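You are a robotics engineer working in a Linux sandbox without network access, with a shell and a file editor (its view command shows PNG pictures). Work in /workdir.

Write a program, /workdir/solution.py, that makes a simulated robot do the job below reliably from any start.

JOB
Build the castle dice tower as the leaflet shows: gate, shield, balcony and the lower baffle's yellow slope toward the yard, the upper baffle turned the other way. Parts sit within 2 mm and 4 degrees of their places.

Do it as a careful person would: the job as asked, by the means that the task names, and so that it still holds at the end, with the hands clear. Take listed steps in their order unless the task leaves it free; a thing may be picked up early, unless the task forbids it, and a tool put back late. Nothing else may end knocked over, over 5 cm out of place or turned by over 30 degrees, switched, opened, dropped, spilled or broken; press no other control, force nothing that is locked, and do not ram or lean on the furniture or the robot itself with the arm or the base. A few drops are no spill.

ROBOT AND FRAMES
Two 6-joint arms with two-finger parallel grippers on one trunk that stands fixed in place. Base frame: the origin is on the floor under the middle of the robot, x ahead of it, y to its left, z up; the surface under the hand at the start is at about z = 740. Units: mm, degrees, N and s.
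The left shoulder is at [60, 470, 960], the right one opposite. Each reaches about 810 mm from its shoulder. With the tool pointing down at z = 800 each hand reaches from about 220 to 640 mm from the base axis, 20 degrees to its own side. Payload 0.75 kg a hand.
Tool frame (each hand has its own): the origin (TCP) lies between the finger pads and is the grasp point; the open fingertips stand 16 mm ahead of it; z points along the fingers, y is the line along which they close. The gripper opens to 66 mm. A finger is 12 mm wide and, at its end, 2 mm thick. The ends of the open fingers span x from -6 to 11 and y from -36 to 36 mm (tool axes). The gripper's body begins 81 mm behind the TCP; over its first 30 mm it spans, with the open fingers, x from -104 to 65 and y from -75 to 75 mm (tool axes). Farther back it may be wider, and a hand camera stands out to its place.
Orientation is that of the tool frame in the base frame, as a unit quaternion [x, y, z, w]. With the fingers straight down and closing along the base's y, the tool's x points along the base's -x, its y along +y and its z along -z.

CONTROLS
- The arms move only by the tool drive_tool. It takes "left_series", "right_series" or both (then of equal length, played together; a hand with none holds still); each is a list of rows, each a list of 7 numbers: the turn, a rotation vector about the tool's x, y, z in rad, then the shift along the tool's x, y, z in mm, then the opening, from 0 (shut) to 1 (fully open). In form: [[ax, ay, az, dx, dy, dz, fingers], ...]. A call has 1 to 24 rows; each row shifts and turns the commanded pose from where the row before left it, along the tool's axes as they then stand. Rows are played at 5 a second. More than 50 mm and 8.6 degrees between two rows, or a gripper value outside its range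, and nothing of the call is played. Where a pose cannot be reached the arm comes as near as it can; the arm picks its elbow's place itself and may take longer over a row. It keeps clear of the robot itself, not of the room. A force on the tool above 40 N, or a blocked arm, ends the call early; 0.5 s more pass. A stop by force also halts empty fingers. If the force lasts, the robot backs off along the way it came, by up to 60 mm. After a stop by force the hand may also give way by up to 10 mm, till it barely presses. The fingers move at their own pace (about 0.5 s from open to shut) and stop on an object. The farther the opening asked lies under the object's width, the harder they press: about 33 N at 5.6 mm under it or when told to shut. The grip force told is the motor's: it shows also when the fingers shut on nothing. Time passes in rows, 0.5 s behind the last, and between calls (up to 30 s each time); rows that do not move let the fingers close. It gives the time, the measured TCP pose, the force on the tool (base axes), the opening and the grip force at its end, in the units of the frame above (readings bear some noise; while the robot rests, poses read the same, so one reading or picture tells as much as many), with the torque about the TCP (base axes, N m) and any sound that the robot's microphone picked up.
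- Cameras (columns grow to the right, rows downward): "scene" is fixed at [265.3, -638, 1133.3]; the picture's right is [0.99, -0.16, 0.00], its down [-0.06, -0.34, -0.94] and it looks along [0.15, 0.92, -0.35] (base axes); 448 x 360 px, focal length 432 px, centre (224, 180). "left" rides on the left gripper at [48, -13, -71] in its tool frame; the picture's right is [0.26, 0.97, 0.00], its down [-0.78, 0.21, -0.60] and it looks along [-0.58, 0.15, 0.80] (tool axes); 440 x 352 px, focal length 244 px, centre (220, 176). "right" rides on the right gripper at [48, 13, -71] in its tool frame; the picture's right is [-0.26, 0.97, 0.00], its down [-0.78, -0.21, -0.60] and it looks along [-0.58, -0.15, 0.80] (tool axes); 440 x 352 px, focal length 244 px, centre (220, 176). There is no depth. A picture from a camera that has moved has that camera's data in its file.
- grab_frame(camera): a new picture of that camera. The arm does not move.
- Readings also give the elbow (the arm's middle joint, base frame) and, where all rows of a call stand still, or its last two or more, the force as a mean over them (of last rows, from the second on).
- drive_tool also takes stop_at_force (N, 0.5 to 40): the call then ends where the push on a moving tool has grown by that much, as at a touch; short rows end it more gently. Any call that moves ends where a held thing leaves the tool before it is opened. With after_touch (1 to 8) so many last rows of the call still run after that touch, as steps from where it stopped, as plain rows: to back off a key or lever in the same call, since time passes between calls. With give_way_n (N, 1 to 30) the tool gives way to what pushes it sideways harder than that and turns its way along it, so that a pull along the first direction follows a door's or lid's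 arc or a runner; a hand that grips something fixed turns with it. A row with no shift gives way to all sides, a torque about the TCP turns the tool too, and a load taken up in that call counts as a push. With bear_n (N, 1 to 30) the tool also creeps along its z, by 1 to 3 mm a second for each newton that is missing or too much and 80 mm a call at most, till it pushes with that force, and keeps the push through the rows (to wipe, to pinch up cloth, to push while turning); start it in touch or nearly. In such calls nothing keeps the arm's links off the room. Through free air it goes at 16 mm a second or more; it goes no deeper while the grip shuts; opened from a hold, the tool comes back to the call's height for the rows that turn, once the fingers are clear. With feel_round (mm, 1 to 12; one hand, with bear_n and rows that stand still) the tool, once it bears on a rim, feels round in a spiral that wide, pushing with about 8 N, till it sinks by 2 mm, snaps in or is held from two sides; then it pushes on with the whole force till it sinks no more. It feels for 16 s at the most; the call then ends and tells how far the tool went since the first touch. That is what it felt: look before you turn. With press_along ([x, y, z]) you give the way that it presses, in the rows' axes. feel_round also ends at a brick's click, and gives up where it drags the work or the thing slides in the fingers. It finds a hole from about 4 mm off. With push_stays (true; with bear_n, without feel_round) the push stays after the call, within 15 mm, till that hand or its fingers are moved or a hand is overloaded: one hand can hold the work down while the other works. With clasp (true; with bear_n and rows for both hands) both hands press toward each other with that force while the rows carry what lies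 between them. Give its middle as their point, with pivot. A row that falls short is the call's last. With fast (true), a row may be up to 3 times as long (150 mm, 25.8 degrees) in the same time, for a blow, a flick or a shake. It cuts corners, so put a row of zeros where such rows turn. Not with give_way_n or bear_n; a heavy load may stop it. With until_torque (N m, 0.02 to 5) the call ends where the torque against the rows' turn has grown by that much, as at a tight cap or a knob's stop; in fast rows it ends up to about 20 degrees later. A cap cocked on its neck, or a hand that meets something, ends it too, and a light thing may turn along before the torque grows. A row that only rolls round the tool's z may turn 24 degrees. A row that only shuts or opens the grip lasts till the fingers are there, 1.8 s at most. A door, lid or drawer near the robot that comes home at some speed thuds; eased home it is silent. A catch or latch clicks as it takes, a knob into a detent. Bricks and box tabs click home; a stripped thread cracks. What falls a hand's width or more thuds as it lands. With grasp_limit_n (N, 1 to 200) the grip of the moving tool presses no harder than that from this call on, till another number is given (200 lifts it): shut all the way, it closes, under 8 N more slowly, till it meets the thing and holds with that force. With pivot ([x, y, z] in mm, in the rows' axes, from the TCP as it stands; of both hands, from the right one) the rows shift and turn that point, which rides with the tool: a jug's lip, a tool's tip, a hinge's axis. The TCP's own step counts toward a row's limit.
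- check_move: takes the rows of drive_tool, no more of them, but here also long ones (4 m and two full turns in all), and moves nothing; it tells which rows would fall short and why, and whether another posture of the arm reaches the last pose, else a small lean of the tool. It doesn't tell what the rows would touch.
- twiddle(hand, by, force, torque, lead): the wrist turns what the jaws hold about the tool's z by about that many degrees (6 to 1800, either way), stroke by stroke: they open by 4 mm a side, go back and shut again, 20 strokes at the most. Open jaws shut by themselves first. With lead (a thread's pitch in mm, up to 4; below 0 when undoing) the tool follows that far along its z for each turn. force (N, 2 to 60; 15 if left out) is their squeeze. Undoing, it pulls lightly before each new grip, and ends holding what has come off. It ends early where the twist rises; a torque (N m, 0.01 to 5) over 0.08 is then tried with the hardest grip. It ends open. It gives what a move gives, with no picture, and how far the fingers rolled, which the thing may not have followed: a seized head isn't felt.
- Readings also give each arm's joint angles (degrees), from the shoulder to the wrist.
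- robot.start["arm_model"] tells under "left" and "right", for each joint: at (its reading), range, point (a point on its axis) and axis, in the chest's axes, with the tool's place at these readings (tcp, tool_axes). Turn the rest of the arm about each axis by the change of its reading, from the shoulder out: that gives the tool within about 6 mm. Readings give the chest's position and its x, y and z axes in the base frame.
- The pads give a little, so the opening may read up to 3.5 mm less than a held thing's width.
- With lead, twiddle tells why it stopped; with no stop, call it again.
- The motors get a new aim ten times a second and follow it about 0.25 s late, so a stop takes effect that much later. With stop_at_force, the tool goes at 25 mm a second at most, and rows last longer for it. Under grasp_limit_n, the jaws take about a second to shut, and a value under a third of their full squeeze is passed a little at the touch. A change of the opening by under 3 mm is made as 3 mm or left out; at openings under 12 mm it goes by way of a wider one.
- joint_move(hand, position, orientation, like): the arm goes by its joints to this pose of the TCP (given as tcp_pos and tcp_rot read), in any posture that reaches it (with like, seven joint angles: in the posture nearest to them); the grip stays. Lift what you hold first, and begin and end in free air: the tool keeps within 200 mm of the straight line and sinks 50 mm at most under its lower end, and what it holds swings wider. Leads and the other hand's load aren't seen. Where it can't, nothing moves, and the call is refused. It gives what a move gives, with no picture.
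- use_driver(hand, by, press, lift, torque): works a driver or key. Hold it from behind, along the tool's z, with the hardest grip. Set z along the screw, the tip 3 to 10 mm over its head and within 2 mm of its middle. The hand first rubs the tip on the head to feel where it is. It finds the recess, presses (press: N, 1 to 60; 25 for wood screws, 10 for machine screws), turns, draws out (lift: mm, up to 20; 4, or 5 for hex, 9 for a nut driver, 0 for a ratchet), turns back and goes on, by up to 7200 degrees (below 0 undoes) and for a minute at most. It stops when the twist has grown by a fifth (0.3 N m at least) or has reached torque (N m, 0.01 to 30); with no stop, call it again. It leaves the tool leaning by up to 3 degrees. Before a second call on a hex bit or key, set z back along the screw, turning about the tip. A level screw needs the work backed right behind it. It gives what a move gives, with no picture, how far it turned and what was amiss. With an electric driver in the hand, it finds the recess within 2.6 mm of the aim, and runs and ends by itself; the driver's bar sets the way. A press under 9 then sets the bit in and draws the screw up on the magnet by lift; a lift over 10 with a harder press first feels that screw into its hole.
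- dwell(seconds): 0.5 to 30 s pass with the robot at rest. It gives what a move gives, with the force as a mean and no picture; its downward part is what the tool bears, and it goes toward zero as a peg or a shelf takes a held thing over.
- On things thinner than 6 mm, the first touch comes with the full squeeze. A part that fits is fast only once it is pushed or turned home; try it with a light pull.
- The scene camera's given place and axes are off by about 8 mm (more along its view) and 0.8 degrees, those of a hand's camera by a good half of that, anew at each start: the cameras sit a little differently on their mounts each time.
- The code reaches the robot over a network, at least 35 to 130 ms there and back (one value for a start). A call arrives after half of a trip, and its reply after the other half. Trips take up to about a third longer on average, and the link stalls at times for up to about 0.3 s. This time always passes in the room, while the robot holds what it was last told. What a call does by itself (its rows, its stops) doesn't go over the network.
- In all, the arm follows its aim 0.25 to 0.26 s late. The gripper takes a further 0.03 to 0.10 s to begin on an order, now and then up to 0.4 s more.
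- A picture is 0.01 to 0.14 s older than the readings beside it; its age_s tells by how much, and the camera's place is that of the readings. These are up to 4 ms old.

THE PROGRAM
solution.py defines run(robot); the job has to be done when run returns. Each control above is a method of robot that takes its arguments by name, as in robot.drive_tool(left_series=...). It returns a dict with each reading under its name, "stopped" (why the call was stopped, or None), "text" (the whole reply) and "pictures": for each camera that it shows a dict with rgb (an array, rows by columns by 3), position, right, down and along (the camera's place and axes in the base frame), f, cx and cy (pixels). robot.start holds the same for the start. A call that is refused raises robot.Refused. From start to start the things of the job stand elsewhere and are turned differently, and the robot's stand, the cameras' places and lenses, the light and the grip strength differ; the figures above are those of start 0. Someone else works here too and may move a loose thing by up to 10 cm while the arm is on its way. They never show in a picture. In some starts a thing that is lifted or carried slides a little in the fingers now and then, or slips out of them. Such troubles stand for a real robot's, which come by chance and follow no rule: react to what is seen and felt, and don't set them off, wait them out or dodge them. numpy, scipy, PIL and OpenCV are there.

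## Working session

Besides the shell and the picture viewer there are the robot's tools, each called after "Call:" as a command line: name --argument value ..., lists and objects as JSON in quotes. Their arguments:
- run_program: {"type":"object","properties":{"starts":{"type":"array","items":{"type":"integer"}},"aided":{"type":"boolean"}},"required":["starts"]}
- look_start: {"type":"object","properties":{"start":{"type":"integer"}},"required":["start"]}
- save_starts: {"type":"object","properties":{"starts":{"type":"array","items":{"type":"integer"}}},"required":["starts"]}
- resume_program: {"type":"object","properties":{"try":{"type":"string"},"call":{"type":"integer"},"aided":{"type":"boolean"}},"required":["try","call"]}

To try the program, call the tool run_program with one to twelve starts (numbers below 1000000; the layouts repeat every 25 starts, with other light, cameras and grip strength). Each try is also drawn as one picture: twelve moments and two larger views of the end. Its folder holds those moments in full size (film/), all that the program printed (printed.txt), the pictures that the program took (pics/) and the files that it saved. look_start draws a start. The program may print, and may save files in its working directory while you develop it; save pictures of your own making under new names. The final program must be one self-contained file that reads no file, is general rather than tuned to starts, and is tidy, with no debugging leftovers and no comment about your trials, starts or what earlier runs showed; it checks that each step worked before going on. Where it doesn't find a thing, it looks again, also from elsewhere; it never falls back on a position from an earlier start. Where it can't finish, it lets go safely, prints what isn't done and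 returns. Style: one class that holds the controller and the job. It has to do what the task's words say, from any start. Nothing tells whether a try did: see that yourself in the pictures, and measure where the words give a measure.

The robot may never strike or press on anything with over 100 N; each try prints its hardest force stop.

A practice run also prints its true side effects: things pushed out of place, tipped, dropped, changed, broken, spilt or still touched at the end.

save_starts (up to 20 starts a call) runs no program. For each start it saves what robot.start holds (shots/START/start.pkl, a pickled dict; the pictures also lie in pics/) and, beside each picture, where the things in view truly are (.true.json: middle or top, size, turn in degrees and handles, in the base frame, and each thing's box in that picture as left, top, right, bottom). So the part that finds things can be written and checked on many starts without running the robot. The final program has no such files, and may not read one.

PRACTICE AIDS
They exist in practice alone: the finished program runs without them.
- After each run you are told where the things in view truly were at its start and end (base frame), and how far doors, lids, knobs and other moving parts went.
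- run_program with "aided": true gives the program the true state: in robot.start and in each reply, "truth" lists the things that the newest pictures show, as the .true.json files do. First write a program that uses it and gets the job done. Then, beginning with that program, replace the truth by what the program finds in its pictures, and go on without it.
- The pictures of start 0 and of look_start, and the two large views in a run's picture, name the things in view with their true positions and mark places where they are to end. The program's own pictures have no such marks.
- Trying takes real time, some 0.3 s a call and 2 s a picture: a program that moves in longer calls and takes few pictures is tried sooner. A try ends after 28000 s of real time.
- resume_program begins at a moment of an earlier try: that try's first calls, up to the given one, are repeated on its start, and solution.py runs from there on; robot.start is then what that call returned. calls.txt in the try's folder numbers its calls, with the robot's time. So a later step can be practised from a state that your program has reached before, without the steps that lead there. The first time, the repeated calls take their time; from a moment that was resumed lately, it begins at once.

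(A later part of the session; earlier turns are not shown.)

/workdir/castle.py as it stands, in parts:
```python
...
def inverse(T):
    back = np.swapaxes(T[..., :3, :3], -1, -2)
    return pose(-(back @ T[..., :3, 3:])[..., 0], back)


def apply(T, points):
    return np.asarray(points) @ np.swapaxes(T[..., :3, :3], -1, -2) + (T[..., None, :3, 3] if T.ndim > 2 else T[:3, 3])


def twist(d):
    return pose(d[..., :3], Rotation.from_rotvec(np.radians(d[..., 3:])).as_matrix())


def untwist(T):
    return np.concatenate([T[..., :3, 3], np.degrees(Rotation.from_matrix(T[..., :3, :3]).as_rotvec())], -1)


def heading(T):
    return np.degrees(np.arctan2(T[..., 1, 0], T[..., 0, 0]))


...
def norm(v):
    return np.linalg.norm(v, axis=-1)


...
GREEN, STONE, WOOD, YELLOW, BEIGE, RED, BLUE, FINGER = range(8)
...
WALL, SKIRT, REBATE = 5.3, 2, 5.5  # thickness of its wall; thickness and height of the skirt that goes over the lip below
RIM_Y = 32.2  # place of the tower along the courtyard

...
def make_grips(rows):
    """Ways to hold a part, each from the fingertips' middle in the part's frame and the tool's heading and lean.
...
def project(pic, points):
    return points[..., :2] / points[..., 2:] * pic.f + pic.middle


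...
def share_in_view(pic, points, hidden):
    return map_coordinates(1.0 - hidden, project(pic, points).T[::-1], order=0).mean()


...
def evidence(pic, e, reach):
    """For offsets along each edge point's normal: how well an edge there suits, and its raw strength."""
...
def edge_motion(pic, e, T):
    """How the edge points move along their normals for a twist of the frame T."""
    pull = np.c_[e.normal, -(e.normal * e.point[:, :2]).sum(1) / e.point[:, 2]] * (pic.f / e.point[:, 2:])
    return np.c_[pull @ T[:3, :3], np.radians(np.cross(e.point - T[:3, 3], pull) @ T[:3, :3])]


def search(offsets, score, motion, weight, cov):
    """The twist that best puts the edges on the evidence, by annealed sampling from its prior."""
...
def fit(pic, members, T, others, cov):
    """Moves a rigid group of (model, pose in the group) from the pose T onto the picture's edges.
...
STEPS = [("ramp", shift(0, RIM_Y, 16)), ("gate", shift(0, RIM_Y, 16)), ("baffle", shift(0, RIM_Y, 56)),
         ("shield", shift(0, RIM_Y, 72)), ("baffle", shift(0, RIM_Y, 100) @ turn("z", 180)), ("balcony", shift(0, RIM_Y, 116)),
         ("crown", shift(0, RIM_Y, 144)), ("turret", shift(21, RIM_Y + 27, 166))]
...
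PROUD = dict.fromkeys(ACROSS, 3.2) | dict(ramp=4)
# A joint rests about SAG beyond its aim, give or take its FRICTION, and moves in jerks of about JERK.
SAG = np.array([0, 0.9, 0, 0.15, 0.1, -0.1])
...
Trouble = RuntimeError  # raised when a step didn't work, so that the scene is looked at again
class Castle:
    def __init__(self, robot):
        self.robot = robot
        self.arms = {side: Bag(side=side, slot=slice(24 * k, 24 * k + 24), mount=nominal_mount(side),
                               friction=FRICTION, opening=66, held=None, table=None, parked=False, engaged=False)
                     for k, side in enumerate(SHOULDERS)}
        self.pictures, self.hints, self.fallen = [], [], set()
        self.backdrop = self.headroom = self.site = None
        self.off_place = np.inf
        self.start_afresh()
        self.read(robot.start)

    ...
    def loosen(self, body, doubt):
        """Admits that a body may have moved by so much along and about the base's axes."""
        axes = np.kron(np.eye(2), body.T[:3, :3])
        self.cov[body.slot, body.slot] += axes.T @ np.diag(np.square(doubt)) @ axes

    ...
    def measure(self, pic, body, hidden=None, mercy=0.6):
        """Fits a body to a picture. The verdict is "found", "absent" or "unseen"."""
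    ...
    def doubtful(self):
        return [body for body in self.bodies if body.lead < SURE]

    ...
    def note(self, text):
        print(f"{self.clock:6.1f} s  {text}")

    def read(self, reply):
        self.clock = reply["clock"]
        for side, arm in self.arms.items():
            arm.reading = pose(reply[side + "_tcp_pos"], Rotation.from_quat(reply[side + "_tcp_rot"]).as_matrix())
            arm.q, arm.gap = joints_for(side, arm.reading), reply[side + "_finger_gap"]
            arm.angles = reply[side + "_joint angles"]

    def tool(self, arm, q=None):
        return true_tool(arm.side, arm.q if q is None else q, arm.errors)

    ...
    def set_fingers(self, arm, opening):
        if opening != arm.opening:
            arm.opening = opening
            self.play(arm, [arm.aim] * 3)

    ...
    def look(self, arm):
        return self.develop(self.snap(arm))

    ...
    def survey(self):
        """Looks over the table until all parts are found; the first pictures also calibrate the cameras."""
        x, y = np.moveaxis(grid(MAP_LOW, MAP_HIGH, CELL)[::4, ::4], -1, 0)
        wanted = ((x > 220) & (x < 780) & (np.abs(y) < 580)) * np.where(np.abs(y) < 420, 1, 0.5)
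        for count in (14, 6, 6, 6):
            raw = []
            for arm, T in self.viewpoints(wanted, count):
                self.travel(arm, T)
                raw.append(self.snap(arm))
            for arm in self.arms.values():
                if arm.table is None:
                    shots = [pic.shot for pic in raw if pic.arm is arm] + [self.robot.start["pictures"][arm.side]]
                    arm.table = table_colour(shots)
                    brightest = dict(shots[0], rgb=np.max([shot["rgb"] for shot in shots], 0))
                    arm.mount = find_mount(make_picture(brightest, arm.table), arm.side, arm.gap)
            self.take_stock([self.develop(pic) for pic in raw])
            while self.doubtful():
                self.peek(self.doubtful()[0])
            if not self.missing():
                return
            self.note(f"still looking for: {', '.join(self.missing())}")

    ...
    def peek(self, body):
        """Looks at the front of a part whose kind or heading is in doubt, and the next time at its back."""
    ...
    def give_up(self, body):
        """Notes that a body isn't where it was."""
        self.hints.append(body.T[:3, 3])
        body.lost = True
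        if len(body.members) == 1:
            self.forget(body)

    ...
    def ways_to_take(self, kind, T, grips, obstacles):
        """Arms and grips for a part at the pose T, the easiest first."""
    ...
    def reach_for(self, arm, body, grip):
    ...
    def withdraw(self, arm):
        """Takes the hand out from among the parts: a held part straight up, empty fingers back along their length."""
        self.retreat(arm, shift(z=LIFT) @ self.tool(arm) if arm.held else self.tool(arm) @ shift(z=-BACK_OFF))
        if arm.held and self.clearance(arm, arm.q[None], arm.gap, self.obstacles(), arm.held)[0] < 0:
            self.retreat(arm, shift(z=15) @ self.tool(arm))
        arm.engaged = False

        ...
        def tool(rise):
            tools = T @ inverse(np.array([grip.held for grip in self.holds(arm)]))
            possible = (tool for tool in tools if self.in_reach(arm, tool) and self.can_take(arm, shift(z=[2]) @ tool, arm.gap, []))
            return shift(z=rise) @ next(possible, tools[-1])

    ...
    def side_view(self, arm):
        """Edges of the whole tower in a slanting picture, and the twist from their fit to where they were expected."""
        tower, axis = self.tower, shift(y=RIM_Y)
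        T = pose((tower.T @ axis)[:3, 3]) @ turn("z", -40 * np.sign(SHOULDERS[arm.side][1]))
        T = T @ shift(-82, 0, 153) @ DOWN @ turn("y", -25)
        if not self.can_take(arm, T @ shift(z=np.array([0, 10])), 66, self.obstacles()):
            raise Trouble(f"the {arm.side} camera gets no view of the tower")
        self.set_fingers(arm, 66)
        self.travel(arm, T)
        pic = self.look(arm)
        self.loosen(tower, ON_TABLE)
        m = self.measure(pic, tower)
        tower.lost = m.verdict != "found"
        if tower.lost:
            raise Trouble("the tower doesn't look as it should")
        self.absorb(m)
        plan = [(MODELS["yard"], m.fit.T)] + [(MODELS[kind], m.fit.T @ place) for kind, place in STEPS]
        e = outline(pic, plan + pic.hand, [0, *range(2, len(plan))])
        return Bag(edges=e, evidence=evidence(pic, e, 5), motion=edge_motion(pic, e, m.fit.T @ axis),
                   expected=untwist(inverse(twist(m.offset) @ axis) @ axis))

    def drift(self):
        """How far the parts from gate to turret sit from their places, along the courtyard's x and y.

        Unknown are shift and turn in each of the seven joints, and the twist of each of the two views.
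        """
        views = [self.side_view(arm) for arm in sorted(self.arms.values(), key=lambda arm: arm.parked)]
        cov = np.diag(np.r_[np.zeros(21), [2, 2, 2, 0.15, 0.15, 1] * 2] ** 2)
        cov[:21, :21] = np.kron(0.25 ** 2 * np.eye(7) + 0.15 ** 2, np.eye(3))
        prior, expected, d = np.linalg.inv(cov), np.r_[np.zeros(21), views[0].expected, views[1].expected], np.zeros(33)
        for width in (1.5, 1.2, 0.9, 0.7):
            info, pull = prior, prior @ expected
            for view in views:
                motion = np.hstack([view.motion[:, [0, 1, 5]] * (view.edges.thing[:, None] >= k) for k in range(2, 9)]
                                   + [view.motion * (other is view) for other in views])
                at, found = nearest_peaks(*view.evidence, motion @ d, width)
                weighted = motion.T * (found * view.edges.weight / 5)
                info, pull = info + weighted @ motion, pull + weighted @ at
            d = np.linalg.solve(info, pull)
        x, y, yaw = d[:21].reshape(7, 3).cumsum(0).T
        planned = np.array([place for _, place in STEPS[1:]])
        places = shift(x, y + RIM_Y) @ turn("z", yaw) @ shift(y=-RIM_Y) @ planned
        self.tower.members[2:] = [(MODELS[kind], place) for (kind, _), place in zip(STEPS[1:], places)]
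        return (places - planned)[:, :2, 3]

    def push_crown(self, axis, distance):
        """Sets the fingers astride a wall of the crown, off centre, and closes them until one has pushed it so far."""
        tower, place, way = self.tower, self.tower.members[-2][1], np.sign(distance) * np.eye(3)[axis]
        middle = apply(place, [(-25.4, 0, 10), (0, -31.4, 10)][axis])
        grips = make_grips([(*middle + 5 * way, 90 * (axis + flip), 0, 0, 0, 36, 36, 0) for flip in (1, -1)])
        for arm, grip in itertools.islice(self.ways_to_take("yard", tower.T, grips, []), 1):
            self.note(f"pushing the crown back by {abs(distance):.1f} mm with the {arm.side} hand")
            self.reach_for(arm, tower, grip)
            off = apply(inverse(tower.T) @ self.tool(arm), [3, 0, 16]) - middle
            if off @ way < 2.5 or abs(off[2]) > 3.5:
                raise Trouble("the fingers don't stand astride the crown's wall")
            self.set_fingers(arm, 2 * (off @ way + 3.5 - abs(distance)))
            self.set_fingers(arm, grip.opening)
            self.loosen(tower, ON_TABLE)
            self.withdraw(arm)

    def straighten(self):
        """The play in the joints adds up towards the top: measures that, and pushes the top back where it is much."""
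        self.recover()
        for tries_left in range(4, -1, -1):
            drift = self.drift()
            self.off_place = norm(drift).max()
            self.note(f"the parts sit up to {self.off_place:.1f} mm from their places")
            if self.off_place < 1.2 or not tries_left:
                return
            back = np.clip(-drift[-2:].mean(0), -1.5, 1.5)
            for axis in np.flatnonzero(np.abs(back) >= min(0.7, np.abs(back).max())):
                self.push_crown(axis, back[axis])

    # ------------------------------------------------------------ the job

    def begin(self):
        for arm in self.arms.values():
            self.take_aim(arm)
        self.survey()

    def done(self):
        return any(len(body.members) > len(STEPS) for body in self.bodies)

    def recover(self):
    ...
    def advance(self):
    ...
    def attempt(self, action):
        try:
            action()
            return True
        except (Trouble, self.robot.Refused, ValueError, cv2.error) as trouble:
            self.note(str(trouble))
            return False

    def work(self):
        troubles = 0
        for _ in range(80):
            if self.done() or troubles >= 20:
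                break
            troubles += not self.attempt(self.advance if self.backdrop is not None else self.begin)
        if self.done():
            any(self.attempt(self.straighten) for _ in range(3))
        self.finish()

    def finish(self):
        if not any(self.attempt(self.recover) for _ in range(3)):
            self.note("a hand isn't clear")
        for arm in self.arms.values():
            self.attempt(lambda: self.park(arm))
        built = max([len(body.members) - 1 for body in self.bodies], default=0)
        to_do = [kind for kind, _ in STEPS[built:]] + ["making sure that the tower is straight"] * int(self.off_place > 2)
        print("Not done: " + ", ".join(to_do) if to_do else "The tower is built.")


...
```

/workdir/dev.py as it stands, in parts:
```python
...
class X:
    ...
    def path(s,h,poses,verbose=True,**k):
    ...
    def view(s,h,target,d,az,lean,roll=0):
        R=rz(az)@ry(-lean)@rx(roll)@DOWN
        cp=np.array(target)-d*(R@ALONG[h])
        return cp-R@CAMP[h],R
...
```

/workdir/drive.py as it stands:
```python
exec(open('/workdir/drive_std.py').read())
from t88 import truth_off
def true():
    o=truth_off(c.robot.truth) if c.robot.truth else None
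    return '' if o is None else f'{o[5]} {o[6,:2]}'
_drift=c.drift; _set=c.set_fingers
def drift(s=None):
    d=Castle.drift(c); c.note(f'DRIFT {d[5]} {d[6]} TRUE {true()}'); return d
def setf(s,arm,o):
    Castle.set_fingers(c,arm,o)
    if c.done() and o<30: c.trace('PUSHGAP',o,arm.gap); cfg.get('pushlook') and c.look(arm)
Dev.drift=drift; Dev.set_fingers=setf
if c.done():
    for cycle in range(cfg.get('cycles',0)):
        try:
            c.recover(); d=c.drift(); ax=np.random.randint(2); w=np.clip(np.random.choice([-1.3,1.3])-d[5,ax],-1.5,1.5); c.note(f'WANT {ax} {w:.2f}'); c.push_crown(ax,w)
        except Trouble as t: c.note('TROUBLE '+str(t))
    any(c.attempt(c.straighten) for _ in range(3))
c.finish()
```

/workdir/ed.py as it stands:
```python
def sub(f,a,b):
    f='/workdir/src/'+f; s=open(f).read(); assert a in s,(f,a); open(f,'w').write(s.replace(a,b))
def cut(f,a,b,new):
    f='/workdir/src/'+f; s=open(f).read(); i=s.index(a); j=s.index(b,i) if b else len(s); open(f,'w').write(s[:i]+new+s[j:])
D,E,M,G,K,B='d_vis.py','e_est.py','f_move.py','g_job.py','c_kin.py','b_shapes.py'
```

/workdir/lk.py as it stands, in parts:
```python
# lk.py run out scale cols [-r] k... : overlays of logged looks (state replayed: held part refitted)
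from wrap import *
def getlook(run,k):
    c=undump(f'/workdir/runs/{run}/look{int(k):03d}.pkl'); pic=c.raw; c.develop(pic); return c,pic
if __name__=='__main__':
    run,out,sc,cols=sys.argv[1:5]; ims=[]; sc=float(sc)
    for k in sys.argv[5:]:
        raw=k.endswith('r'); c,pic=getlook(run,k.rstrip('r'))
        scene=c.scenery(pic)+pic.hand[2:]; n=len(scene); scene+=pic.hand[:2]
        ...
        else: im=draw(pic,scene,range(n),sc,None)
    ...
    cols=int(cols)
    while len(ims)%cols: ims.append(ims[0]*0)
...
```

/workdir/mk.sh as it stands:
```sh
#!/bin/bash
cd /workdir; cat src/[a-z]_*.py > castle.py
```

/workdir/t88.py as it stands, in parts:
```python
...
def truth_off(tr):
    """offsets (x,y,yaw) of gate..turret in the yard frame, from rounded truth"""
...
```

```bash
cd /workdir && cat > dr.sh <<'E'
#!/bin/bash
for d in /workdir/runs/$1_start*; do echo "== $d"; grep -v "^  \|found\|putting\|moving\|sliding\|pushing the crown\|the parts sit" $d/log.txt | sed 's/\[\([0-9]*\) [0-9]*s [0-9]*r\]/\1/g' | cut -c1-150; done
E
chmod +x dr.sh; ./dr.sh 049
```

```text
== /workdir/runs/049_start62
36 TROUBLE the yard isn't where it was
269 DRIFT [0.42 0.28] [ 0.86 -0.15] TRUE [ 0.7   0.32 -0.45] [ 1.21 -0.02]
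269 WANT 0 -1.50
286 DRIFT [-1.59  0.03] [-0.93 -0.35] TRUE [-1.23 -0.26 -0.15] [-0.95 -0.61]
286 WANT 0 0.29
307 DRIFT [-1.51  0.01] [-0.85 -0.4 ] TRUE [-1.23 -0.26 -0.15] [-0.95 -0.61]
328 DRIFT [-0.42 -0.02] [ 0.18 -0.47] TRUE [-0.3  -0.46 -0.17] [ 0.09 -0.84]
329 end
== /workdir/runs/049_start63
32 taking another look at the shield
35 still looking for: baffle, crown
314 DRIFT [ 1.03 -0.58] [ 1.53 -0.73] TRUE [ 0.89 -0.41 -0.75] [ 1.52 -0.94]
314 WANT 1 1.50
334 DRIFT [1.   0.25] [ 1.54 -0.05] TRUE [ 1.05  0.84 -0.8 ] [1.83 0.44]
334 WANT 1 -1.50
353 DRIFT [ 0.86 -1.79] [ 1.15 -2.01] TRUE [ 0.81 -1.26 -0.48] [ 0.96 -1.59]
390 DRIFT [ 0.49 -0.14] [ 0.86 -0.42] TRUE [ 0.53  0.24 -0.7 ] [ 1.04 -0.11]
391 end
== /workdir/runs/049_start64
333 DRIFT [ 1.16 -1.12] [ 1.52 -1.67] TRUE [ 1.49 -0.71 -0.88] [ 1.99 -1.46]
333 WANT 1 1.50
351 DRIFT [0.88 0.84] [0.77 0.5 ] TRUE [ 1.62  0.99 -0.04] [2.17 0.72]
351 WANT 1 -1.50
371 DRIFT [ 0.99 -0.73] [ 1.3  -1.29] TRUE [ 1.5  -0.47  0.12] [ 1.64 -0.65]
399 DRIFT [-0.04 -0.16] [ 0.21 -0.74] TRUE [-0.09 -0.11 -0.92] [ 0.5  -0.73]
400 end
== /workdir/runs/049_start65
32 taking another look at the shield
379 DRIFT [0.96 0.83] [1.01 0.72] TRUE [ 1.09  1.09 -0.06] [1.45 0.94]
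379 WANT 0 0.34
398 DRIFT [1.08 0.81] [1.16 0.72] TRUE [ 1.09  1.09 -0.06] [1.45 0.94]
398 WANT 1 0.49
415 DRIFT [1.14 1.  ] [1.4  0.75] TRUE [ 1.09  1.09 -0.06] [1.45 0.94]
445 DRIFT [0.05 0.23] [ 0.14 -0.08] TRUE [0.45 0.5  0.07] [0.52 0.54]
446 end
== /workdir/runs/049_start66
307 DRIFT [-0.79  0.69] [-0.16  0.46] TRUE [-0.76  0.61 -0.33] [-0.18  0.19]
307 WANT 1 -1.50
326 DRIFT [-0.67 -1.36] [-0.05 -1.81] TRUE [-0.69 -1.29 -0.81] [-0.08 -1.71]
326 WANT 0 -0.63
343 DRIFT [-1.44 -1.29] [-0.91 -1.75] TRUE [-1.43 -1.41 -0.76] [-1.03 -1.84]
376 DRIFT [-0.18  0.33] [ 0.4  -0.32] TRUE [-0.23  0.33 -0.  ] [-0.07 -0.11]
377 end
== /workdir/runs/049_start67
348 DRIFT [-0.45 -1.29] [ 0.2 -2. ] TRUE [-0.15 -1.08 -0.21] [ 0.14 -1.49]
348 WANT 1 -0.01
367 DRIFT [-0.44 -1.36] [-0.27 -1.67] TRUE [-0.15 -1.08 -0.21] [ 0.14 -1.49]
367 WANT 1 1.50
386 DRIFT [-0.16  0.76] [0.33 0.65] TRUE [-0.17  1.04 -0.11] [0.04 1.22]
387 end
== /workdir/runs/049_start68
32 taking another look at the balcony
34 still looking for: yard, gate, shield
388 DRIFT [-0.72 -0.68] [-0.11 -1.  ] TRUE [ 0.27 -0.73 -0.21] [ 0.74 -1.17]
388 WANT 0 -0.58
398 TROUBLE the fingers don't stand astride the crown's wall
406 DRIFT [-0.72 -0.73] [-0.12 -1.03] TRUE [ 0.27 -0.73 -0.21] [ 0.74 -1.17]
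406 WANT 1 1.50
424 DRIFT [-0.73  1.06] [-0.03  0.64] TRUE [ 0.27  1.2  -0.22] [0.74 0.92]
444 DRIFT [-0.83 -0.9 ] [-0.45 -1.4 ] TRUE [-0.47 -1.2  -0.09] [-0.25 -1.41]
461 DRIFT [-0.95 -0.48] [-0.53 -1.05] TRUE [-0.48 -0.74 -0.15] [-0.22 -1.15]
462 end
== /workdir/runs/049_start69
297 DRIFT [-0.78 -0.09] [-0.37  0.01] TRUE [-0.65  0.15  0.58] [-0.78  0.38]
297 WANT 1 1.39
317 DRIFT [-0.83  0.74] [-0.33  0.5 ] TRUE [-0.63  0.91 -0.09] [-0.56  0.7 ]
317 WANT 0 -0.47
335 DRIFT [-1.04  0.69] [-0.47  0.47] TRUE [-0.7   0.93 -0.11] [-0.58  0.7 ]
352 DRIFT [0.18 0.63] [0.62 0.42] TRUE [ 0.11  0.81 -0.15] [0.39 0.53]
353 end
== /workdir/runs/049_start70
32 taking another look at the shield
307 DRIFT [-0.72  0.14] [-0.35  0.05] TRUE [-0.21 -0.24 -0.03] [-0.16 -0.1 ]
307 WANT 1 1.16
324 DRIFT [-0.54  0.59] [-0.02  0.27] TRUE [-0.17 -0.   -0.06] [-0.12  0.01]
324 WANT 0 -0.76
334 TROUBLE the fingers don't stand astride the crown's wall
342 DRIFT [-0.56  0.66] [-0.06  0.35] TRUE [-0.17 -0.   -0.06] [-0.12  0.01]
343 end
== /workdir/runs/049_start71
42 TROUBLE the yard isn't where it was
428 DRIFT [ 1.2  -0.16] [ 1.65 -0.78] TRUE [ 1.67  0.1  -0.06] [ 2.09 -0.13]
428 WANT 1 -1.14
445 DRIFT [ 0.8 -1.7] [ 0.94 -1.88] TRUE [ 1.07 -1.85  0.08] [ 1.06 -2.08]
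445 WANT 1 0.40
462 DRIFT [ 0.66 -1.61] [ 0.9  -1.78] TRUE [ 1.21 -1.11  0.1 ] [ 1.21 -1.16]
492 DRIFT [-0.05 -0.18] [ 0.16 -0.44] TRUE [ 0.38 -0.    0.1 ] [0.33 0.06]
493 end
== /workdir/runs/049_start72
32 taking another look at the shield
107 TROUBLE the gate slipped out of the left hand
124 TROUBLE the gate slipped out of the left hand
335 DRIFT [-0.7 -0.7] [-0.17 -1.15] TRUE [-0.59 -0.27 -0.05] [-0.43 -0.48]
335 WANT 1 -0.60
356 DRIFT [-0.62 -1.15] [-0.09 -1.58] TRUE [-0.57 -0.73  0.02] [-0.46 -0.74]
356 WANT 1 1.50
367 TROUBLE the fingers don't stand astride the crown's wall
375 DRIFT [-0.62 -1.13] [-0.06 -1.58] TRUE [-0.57 -0.73  0.02] [-0.46 -0.74]
394 DRIFT [-0.7   0.48] [-0.13  0.09] TRUE [-0.61  0.74 -0.06] [-0.45  0.6 ]
395 end
== /workdir/runs/049_start73
61 TROUBLE the crown slipped out of the right hand
67 taking another look at the crown
408 DRIFT [ 0.38 -1.14] [ 0.58 -1.5 ] TRUE [ 0.42 -0.42  0.97] [ 0.09 -0.35]
408 WANT 0 0.92
425 DRIFT [ 1.55 -1.01] [ 2.12 -1.37] TRUE [ 1.59 -0.52 -0.1 ] [ 2.04 -0.82]
425 WANT 1 1.50
445 DRIFT [1.34 0.33] [ 1.64 -0.08] TRUE [ 1.54  0.87 -0.  ] [1.59 0.63]
465 DRIFT [-0.05  0.28] [0.2  0.02] TRUE [-0.45  0.77  0.07] [-0.6   0.74]
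466 end
```

```bash
cd /workdir && for s in 68 70 72; do grep -B8 "astride" runs/049_start$s/log.txt | cut -c1-200; done; grep -h -B3 PUSHGAP runs/049_*/log.txt | grep settle | sed 's/.*> //' | head -50
```

```text
[388 717s 1296r] WANT 0 -0.58
[388 717s 1296r] pushing the crown back by 0.6 mm with the left hand
  [392 723s] look89
  [392 723s]      yard found 0.43 0.84 3271 [ 1.02  0.06 -0.47 -0.19 -0.15  0.1 ]
  [393 725s]   settle 0 [-0.19  1.23  0.75 -0.03  0.15  0.02] > [-0.19  1.23  0.75 -0.03  0.15  0.02] 0.83
  [397 732s]   settle 3 [ 0.51 -0.09  2.33  0.05  0.23  0.08] > [ 0.93 -0.39  5.22  0.14  0.31  0.09] 2.21
  [398 732s] look90
  [398 732s]      yard found 0.39 0.87 3461 [ 0.6   0.02 -0.23  0.01 -0.25  0.1 ]
[398 732s 1312r] TROUBLE the fingers don't stand astride the crown's wall
[324 584s 1088r] WANT 0 -0.76
[324 584s 1088r] pushing the crown back by 0.8 mm with the left hand
  [328 594s] look79
  [328 594s]      yard found 0.41 0.84 3154 [ 1.26  0.11 -0.39  0.09 -0.2   0.37]
  [329 596s]   settle 0 [ 0.71 -0.09  2.06  0.17  0.2   0.23] > [ 0.71 -0.09  2.06  0.17  0.2   0.23] 0.75
  [333 603s]   settle 3 [-0.79 -0.54  2.27 -0.08  0.25  0.28] > [ 0.47 -0.27  6.59  0.52  0.08  0.29] 2.69
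  [334 603s] look80
  [334 603s]      yard found 0.36 0.87 3439 [ 0.68  0.65 -0.42  0.1  -0.12 -0.1 ]
[334 603s 1111r] TROUBLE the fingers don't stand astride the crown's wall
[356 604s 1090r] WANT 1 1.50
[356 604s 1090r] pushing the crown back by 1.5 mm with the right hand
  [360 614s] look81
  [360 614s]      yard found 0.55 0.88 4982 [-0.56 -0.3  -0.21 -0.15 -0.02  0.13]
  [362 618s]   settle 1 [ 0.24  2.14 -3.95  0.09 -0.33  0.15] > [-0.36  0.64 -0.74  0.17 -0.42  0.16] 0.56
  [366 624s]   settle 3 [ 0.78 -1.45 -2.41 -0.16  0.06 -0.19] > [-1.66  0.25  5.25 -0.48  0.06 -0.26] 2.41
  [367 624s] look82
  [367 624s]      yard found 0.55 0.89 5838 [ 0.4   0.09  0.07 -0.02 -0.05 -0.09]
[367 624s 1115r] TROUBLE the fingers don't stand astride the crown's wall
[ 0.38  0.47  0.84  0.23  0.08 -0.13] 0.6
[ 1.27  0.22 -0.76 -0.02  0.41  0.01] 0.96
[ 0.38  0.2   0.4  -0.25  0.15 -0.28] 0.43
[ 0.14 -0.81  3.13 -0.01  0.54 -0.12] 1.47
[ 0.17 -0.17 -1.79 -0.27 -0.28  0.17] 0.79
[-0.13  0.3  -0.86 -0.04 -0.53  0.26] 0.58
[ 0.32  0.19 -0.6   0.26 -0.3   0.09] 0.45
[-0.79 -0.38 -0.39  0.08  0.04 -0.05] 0.64
[ 0.9   0.28  1.05  0.07 -0.04 -0.17] 0.78
[-0.31 -0.99 -0.56  0.1   0.03  0.14] 0.89
[ 0.19 -0.1  -2.2   0.05 -0.13 -0.12] 0.9
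[-0.51  0.07 -0.65  0.11 -0.19 -0.13] 0.47
[ 0.21  0.97  0.32 -0.06 -0.11  0.1 ] 0.83
[ 0.61 -0.05  3.37  0.24  0.32  0.22] 1.44
[ 0.16 -0.34 -0.16 -0.15 -0.05 -0.05] 0.33
[-1.29 -0.07 -1.17  0.01  0.02  0.05] 0.98
[-0.03  0.09  1.27 -0.06  0.11 -0.  ] 0.52
[-0.96 -0.1  -0.83  0.05 -0.12 -0.01] 0.73
[-0.23 -0.09  0.33 -0.12  0.09  0.09] 0.25
[ 0.31  0.43  2.17 -0.17  0.08 -0.02] 0.97
[-0.68  0.38  0.99 -0.05  0.19 -0.13] 0.7
[ 0.53  0.19 -0.02 -0.05 -0.04 -0.16] 0.4
[ 0.95  0.62  0.03 -0.04  0.12 -0.1 ] 0.82
[-0.88 -0.8  -0.09 -0.06  0.02 -0.07] 0.89
[ 0.58 -0.37 -1.1  -0.04  0.21  0.1 ] 0.68
[-0.09  0.52 -0.84  0.12  0.08  0.17] 0.57
[-0.25  0.15 -2.16 -0.06  0.15 -0.19] 0.9
[ 0.04  0.22  1.02 -0.15  0.11  0.54] 0.59
[-0.27  0.03  0.29  0.08 -0.11 -0.08] 0.24
[-0.99 -0.6  -0.12  0.01 -0.22  0.15] 0.85
[-0.23 -0.31  1.72 -0.02  0.38  0.03] 0.79
[-0.16 -0.32  1.12  0.25  0.05 -0.08] 0.56
[-0.68 -0.8   1.87  0.    0.03 -0.04] 1.1
[-0.38  0.71 -1.85  0.09 -0.17 -0.01] 0.99
[ 0.98  0.78  0.3  -0.07  0.16  0.26] 0.95
[ 1.04  0.1   1.06  0.1   0.25 -0.31] 0.86
[-0.21 -0.3   1.62  0.09  0.02  0.09] 0.71
```

```bash
cd /workdir && cat > t92.py <<'E'
from lk import *
import re
ks=[]
for d in sorted(glob.glob('runs/049_*')):
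    L=open(d+'/log.txt').read().split('\n'); i=[k for k,l in enumerate(L) if 'DRIFT' in l][-1]
    out=[]
    for l in [l for l in L[:i] if re.search(r'look\d+',l)][-2:]:
        k=int(re.search(r'look(\d+)',l).group(1)); c,pic=getlook(d[5:],k); c.loosen(c.tower,ON_TABLE); m=c.measure(pic,c.tower)
        roof=apply(m.fit.T@STEPS[-1][1],[[0,0,25]]); out+=[k,share_in_view(pic,roof,pic.hand_mask),map_coordinates(pic.odds[RED],project(pic,roof).T[::-1],order=0).round(2),round(m.fit.quality,2)]
        ks.append(cv2.rotate(cv2.resize(pic.rgb[:,:,::-1].astype(np.uint8),None,fx=0.6,fy=0.6,interpolation=cv2.INTER_AREA),cv2.ROTATE_180))
    print(d,out)
cv2.imwrite('/tmp/a.png',np.vstack([np.hstack(ks[i:i+6]) for i in range(0,24,6)]))
E
python t92.py
```

```text
runs/049_start62 [76, np.float64(1.0), array([1.], dtype=float32), np.float64(0.47), 77, np.float64(1.0), array([1.], dtype=float32), np.float64(0.54)]
runs/049_start63 [81, np.float64(1.0), array([1.], dtype=float32), np.float64(0.54), 82, np.float64(1.0), array([1.], dtype=float32), np.float64(0.46)]
runs/049_start64 [90, np.float64(1.0), array([1.], dtype=float32), np.float64(0.51), 91, np.float64(1.0), array([1.], dtype=float32), np.float64(0.53)]
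runs/049_start65 [99, np.float64(1.0), array([1.], dtype=float32), np.float64(0.59), 100, np.float64(1.0), array([1.], dtype=float32), np.float64(0.53)]
runs/049_start66 [85, np.float64(1.0), array([1.], dtype=float32), np.float64(0.52), 86, np.float64(1.0), array([1.], dtype=float32), np.float64(0.58)]
runs/049_start67 [86, np.float64(1.0), array([1.], dtype=float32), np.float64(0.53), 87, np.float64(1.0), array([1.], dtype=float32), np.float64(0.46)]
runs/049_start68 [103, np.float64(1.0), array([1.], dtype=float32), np.float64(0.46), 104, np.float64(1.0), array([1.], dtype=float32), np.float64(0.58)]
runs/049_start69 [79, np.float64(1.0), array([1.], dtype=float32), np.float64(0.53), 80, np.float64(1.0), array([1.], dtype=float32), np.float64(0.48)]
runs/049_start70 [81, np.float64(1.0), array([1.], dtype=float32), np.float64(0.45), 82, np.float64(1.0), array([1.], dtype=float32), np.float64(0.53)]
runs/049_start71 [110, np.float64(1.0), array([1.], dtype=float32), np.float64(0.53), 111, np.float64(1.0), array([1.], dtype=float32), np.float64(0.53)]
runs/049_start72 [87, np.float64(1.0), array([1.], dtype=float32), np.float64(0.56), 88, np.float64(1.0), array([1.], dtype=float32), np.float64(0.55)]
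runs/049_start73 [109, np.float64(1.0), array([1.], dtype=float32), np.float64(0.54), 110, np.float64(1.0), array([1.], dtype=float32), np.float64(0.45)]
```

View /tmp/a.png

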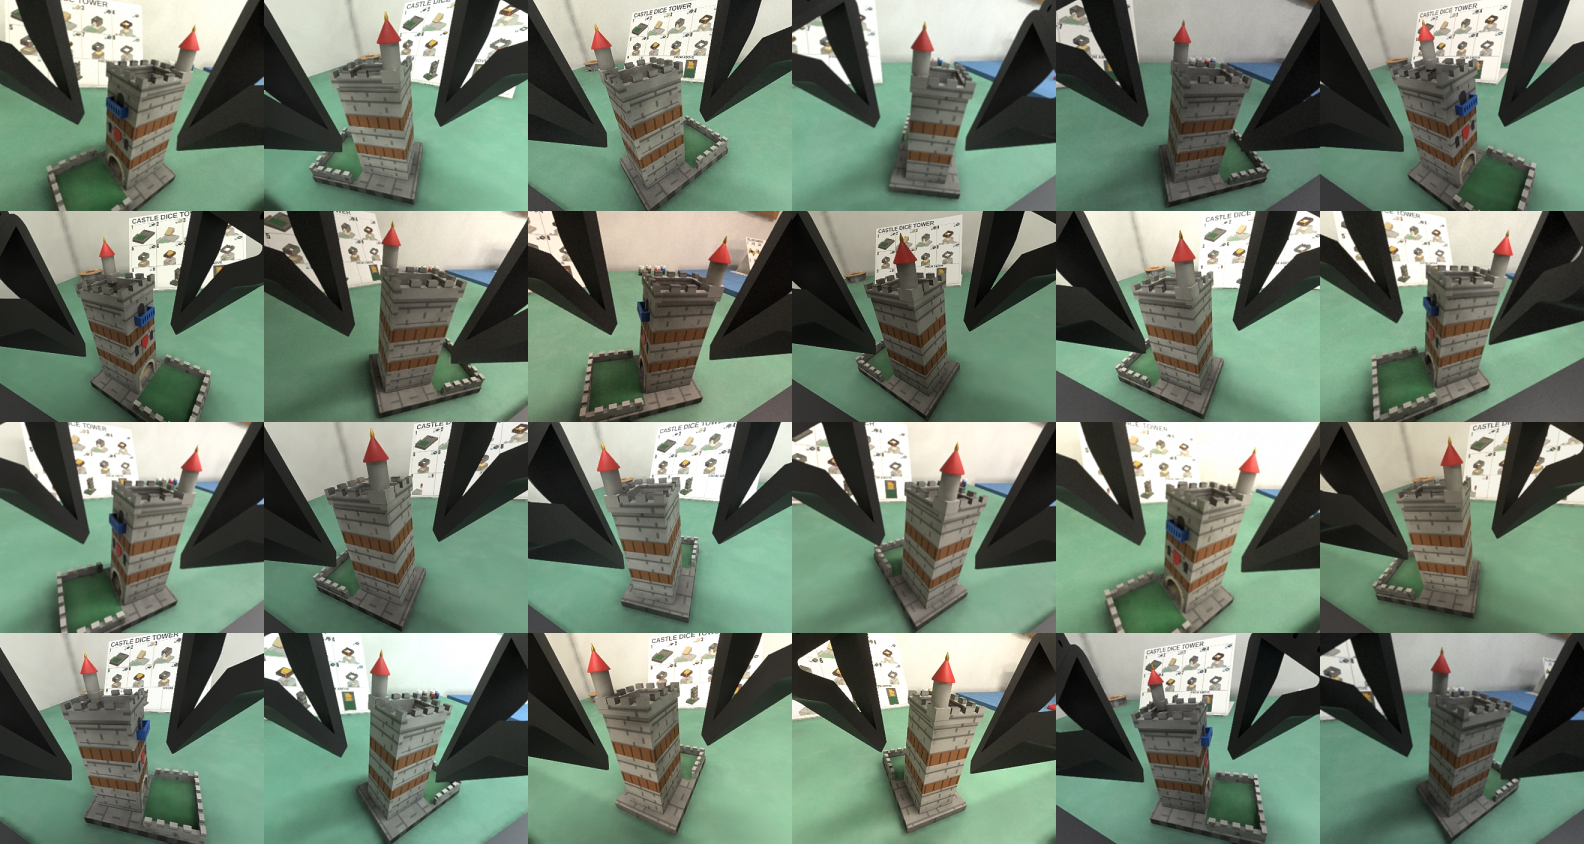

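```bash
cd /workdir && cat > /tmp/e1.py <<'E'
import sys; sys.path.insert(0,'/workdir')
from ed import *
sub(B,'RIM_Y = 32.2','RIM_Y = 32')
sub(G,'''        tower.lost = m.verdict != "found"
        if tower.lost:
            raise Trouble("the tower doesn't look as it should")
''','''        if m.verdict != "found":
            self.give_up(tower)
            raise Trouble("the tower isn't where it was")
''')
sub(G,'''        return Bag(edges=e, evidence=evidence(pic, e, 5), motion=edge_motion(pic, e, m.fit.T @ axis),
                   expected=untwist(inverse(twist(m.offset) @ axis) @ axis))
''','''        roof = map_coordinates(pic.odds[RED], project(pic, apply(plan[-1][1], [[0, 0, 25]])).T[::-1], order=0)[0]
        return Bag(edges=e, evidence=evidence(pic, e, 5), motion=edge_motion(pic, e, m.fit.T @ axis),
                   expected=untwist(inverse(twist(m.offset) @ axis) @ axis), shows_roof=roof > 0.5)
''')
sub(G,'''    def drift(self):
''','''    def drift(self, views):
''')
sub(G,'''        views = [self.side_view(arm) for arm in sorted(self.arms.values(), key=lambda arm: arm.parked)]
''','')
cut(G,'    def push_crown(','    # ------------------------------------------------------------ the job','''    def push_crown(self, axis, distance):
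        """Sets the fingers astride a wall of the crown, off centre, and closes them until one has pushed it so far."""
        tower, way = self.tower, np.sign(distance) * np.eye(3)[axis]
        spot = apply(tower.members[-2][1], PUSH_SPOTS[axis])
        grips = make_grips([(*spot + 5 * way, 90 * (axis + flip), 0, 0, 0, 34, 34, 0) for flip in (1, -1)])
        for arm, grip in itertools.islice(self.ways_to_take("yard", tower.T, grips, []), 1):
            self.note(f"pushing the crown back by {abs(distance):.1f} mm with the {arm.side} hand")
            self.reach_for(arm, tower, grip)
            off = apply(inverse(tower.T) @ self.tool(arm), [3, 0, 16]) - spot
            if off @ way > 2.5 and -7 < off[2] < 4:
                self.set_fingers(arm, 2 * (off @ way + 3.5 - abs(distance)))
                self.set_fingers(arm, grip.opening)
            self.withdraw(arm)

    def straighten(self):
        """The play in the joints adds up towards the top: measures that, and pushes the top back where it is much."""
        views = [self.side_view(arm) for arm in sorted(self.arms.values(), key=lambda arm: arm.parked)]
        if not any(view.shows_roof for view in views):
            self.hints.append((self.tower.T @ self.tower.members.pop()[1])[:3, 3])
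            raise Trouble("the turret isn't on the tower")
        drift = self.drift(views)
        self.drifts.append(norm(drift).max())
        self.note(f"the parts sit up to {self.drifts[-1]:.1f} mm from their places")
        if not self.done():
            back = np.clip(-drift[-2:].mean(0), -1.3, 1.3)
            for axis in np.flatnonzero(np.abs(back) >= min(0.7, np.abs(back).max())):
                self.push_crown(axis, back[axis])

''')
sub(G,'''    def done(self):
        return any(len(body.members) > len(STEPS) for body in self.bodies)
''','''    def steps_left(self):
        return [kind for kind, _ in STEPS[max([len(body.members) - 1 for body in self.bodies], default=0):]]

    def done(self):
        """Whether the whole tower has been seen to stand straight, or as straight as it will get."""
        return len(self.drifts) > 4 or min(self.drifts, default=np.inf) < STRAIGHT
''')
sub(G,'''            self.peek(self.doubtful()[0])
        elif self.hints''','''            self.peek(self.doubtful()[0])
        elif not self.steps_left() and not self.tower.lost:
            self.straighten()
        elif self.hints''')
sub(G,'''        if self.done():
            any(self.attempt(self.straighten) for _ in range(3))
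''','')
cut(G,'        built = max(','        print("Not done','''        to_do = self.steps_left()
        if not self.drifts or self.drifts[-1] > 2:
            to_do.append("making sure that the tower stands straight")
''')
sub(E,'''        self.off_place = np.inf
''','')
sub(E,'self.pictures, self.hints, self.fallen = [], [], set()','self.pictures, self.hints, self.drifts, self.fallen = [], [], [], set()')
sub(E,'''# A joint rests about''','''# The tower is straight enough if no part is seen farther than this from its place.
STRAIGHT = 1.2
# Where the crown is pushed along its x and along its y: within two walls, away from the turret.
PUSH_SPOTS = (-25.4, -4, 9), (0, -31.4, 9)
# A joint rests about''')
E
python /tmp/e1.py && ./mk.sh && cat > drive_std.py <<'E'
from t88 import truth_off
def true():
    o=truth_off(c.robot.truth) if c.robot.truth else None
    return '' if o is None else f'{o[5]} {o[6,:2]}'
def drift(s,views):
    d=Castle.drift(c,views); c.note(f'DRIFT {d[5]} {d[6]} TRUE {true()}'); return d
Dev.drift=drift
if not c.resumed: c.begin()
c.drifts=[]
c.note('found '+' '.join(f"{b.kind}({b.T[0,3]:.0f},{b.T[1,3]:.0f},{heading(b.T):.0f};{b.lead:.0f})" for b in c.bodies))
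tr=0
for i in range(cfg['actions']):
    if c.done() or any(len(b.members)>=cfg.get('until',99) for b in c.bodies): break
    try: c.advance()
    except Trouble as t:
        c.note('TROUBLE '+str(t)); tr+=1+3*('t find' in str(t))
        if tr>=cfg.get('troubles',3): break
if c.done(): c.finish()
E
cp drive_std.py drive.py; grep -n "RIM_Y" src/*.py | wc -l
```

```text
12
```

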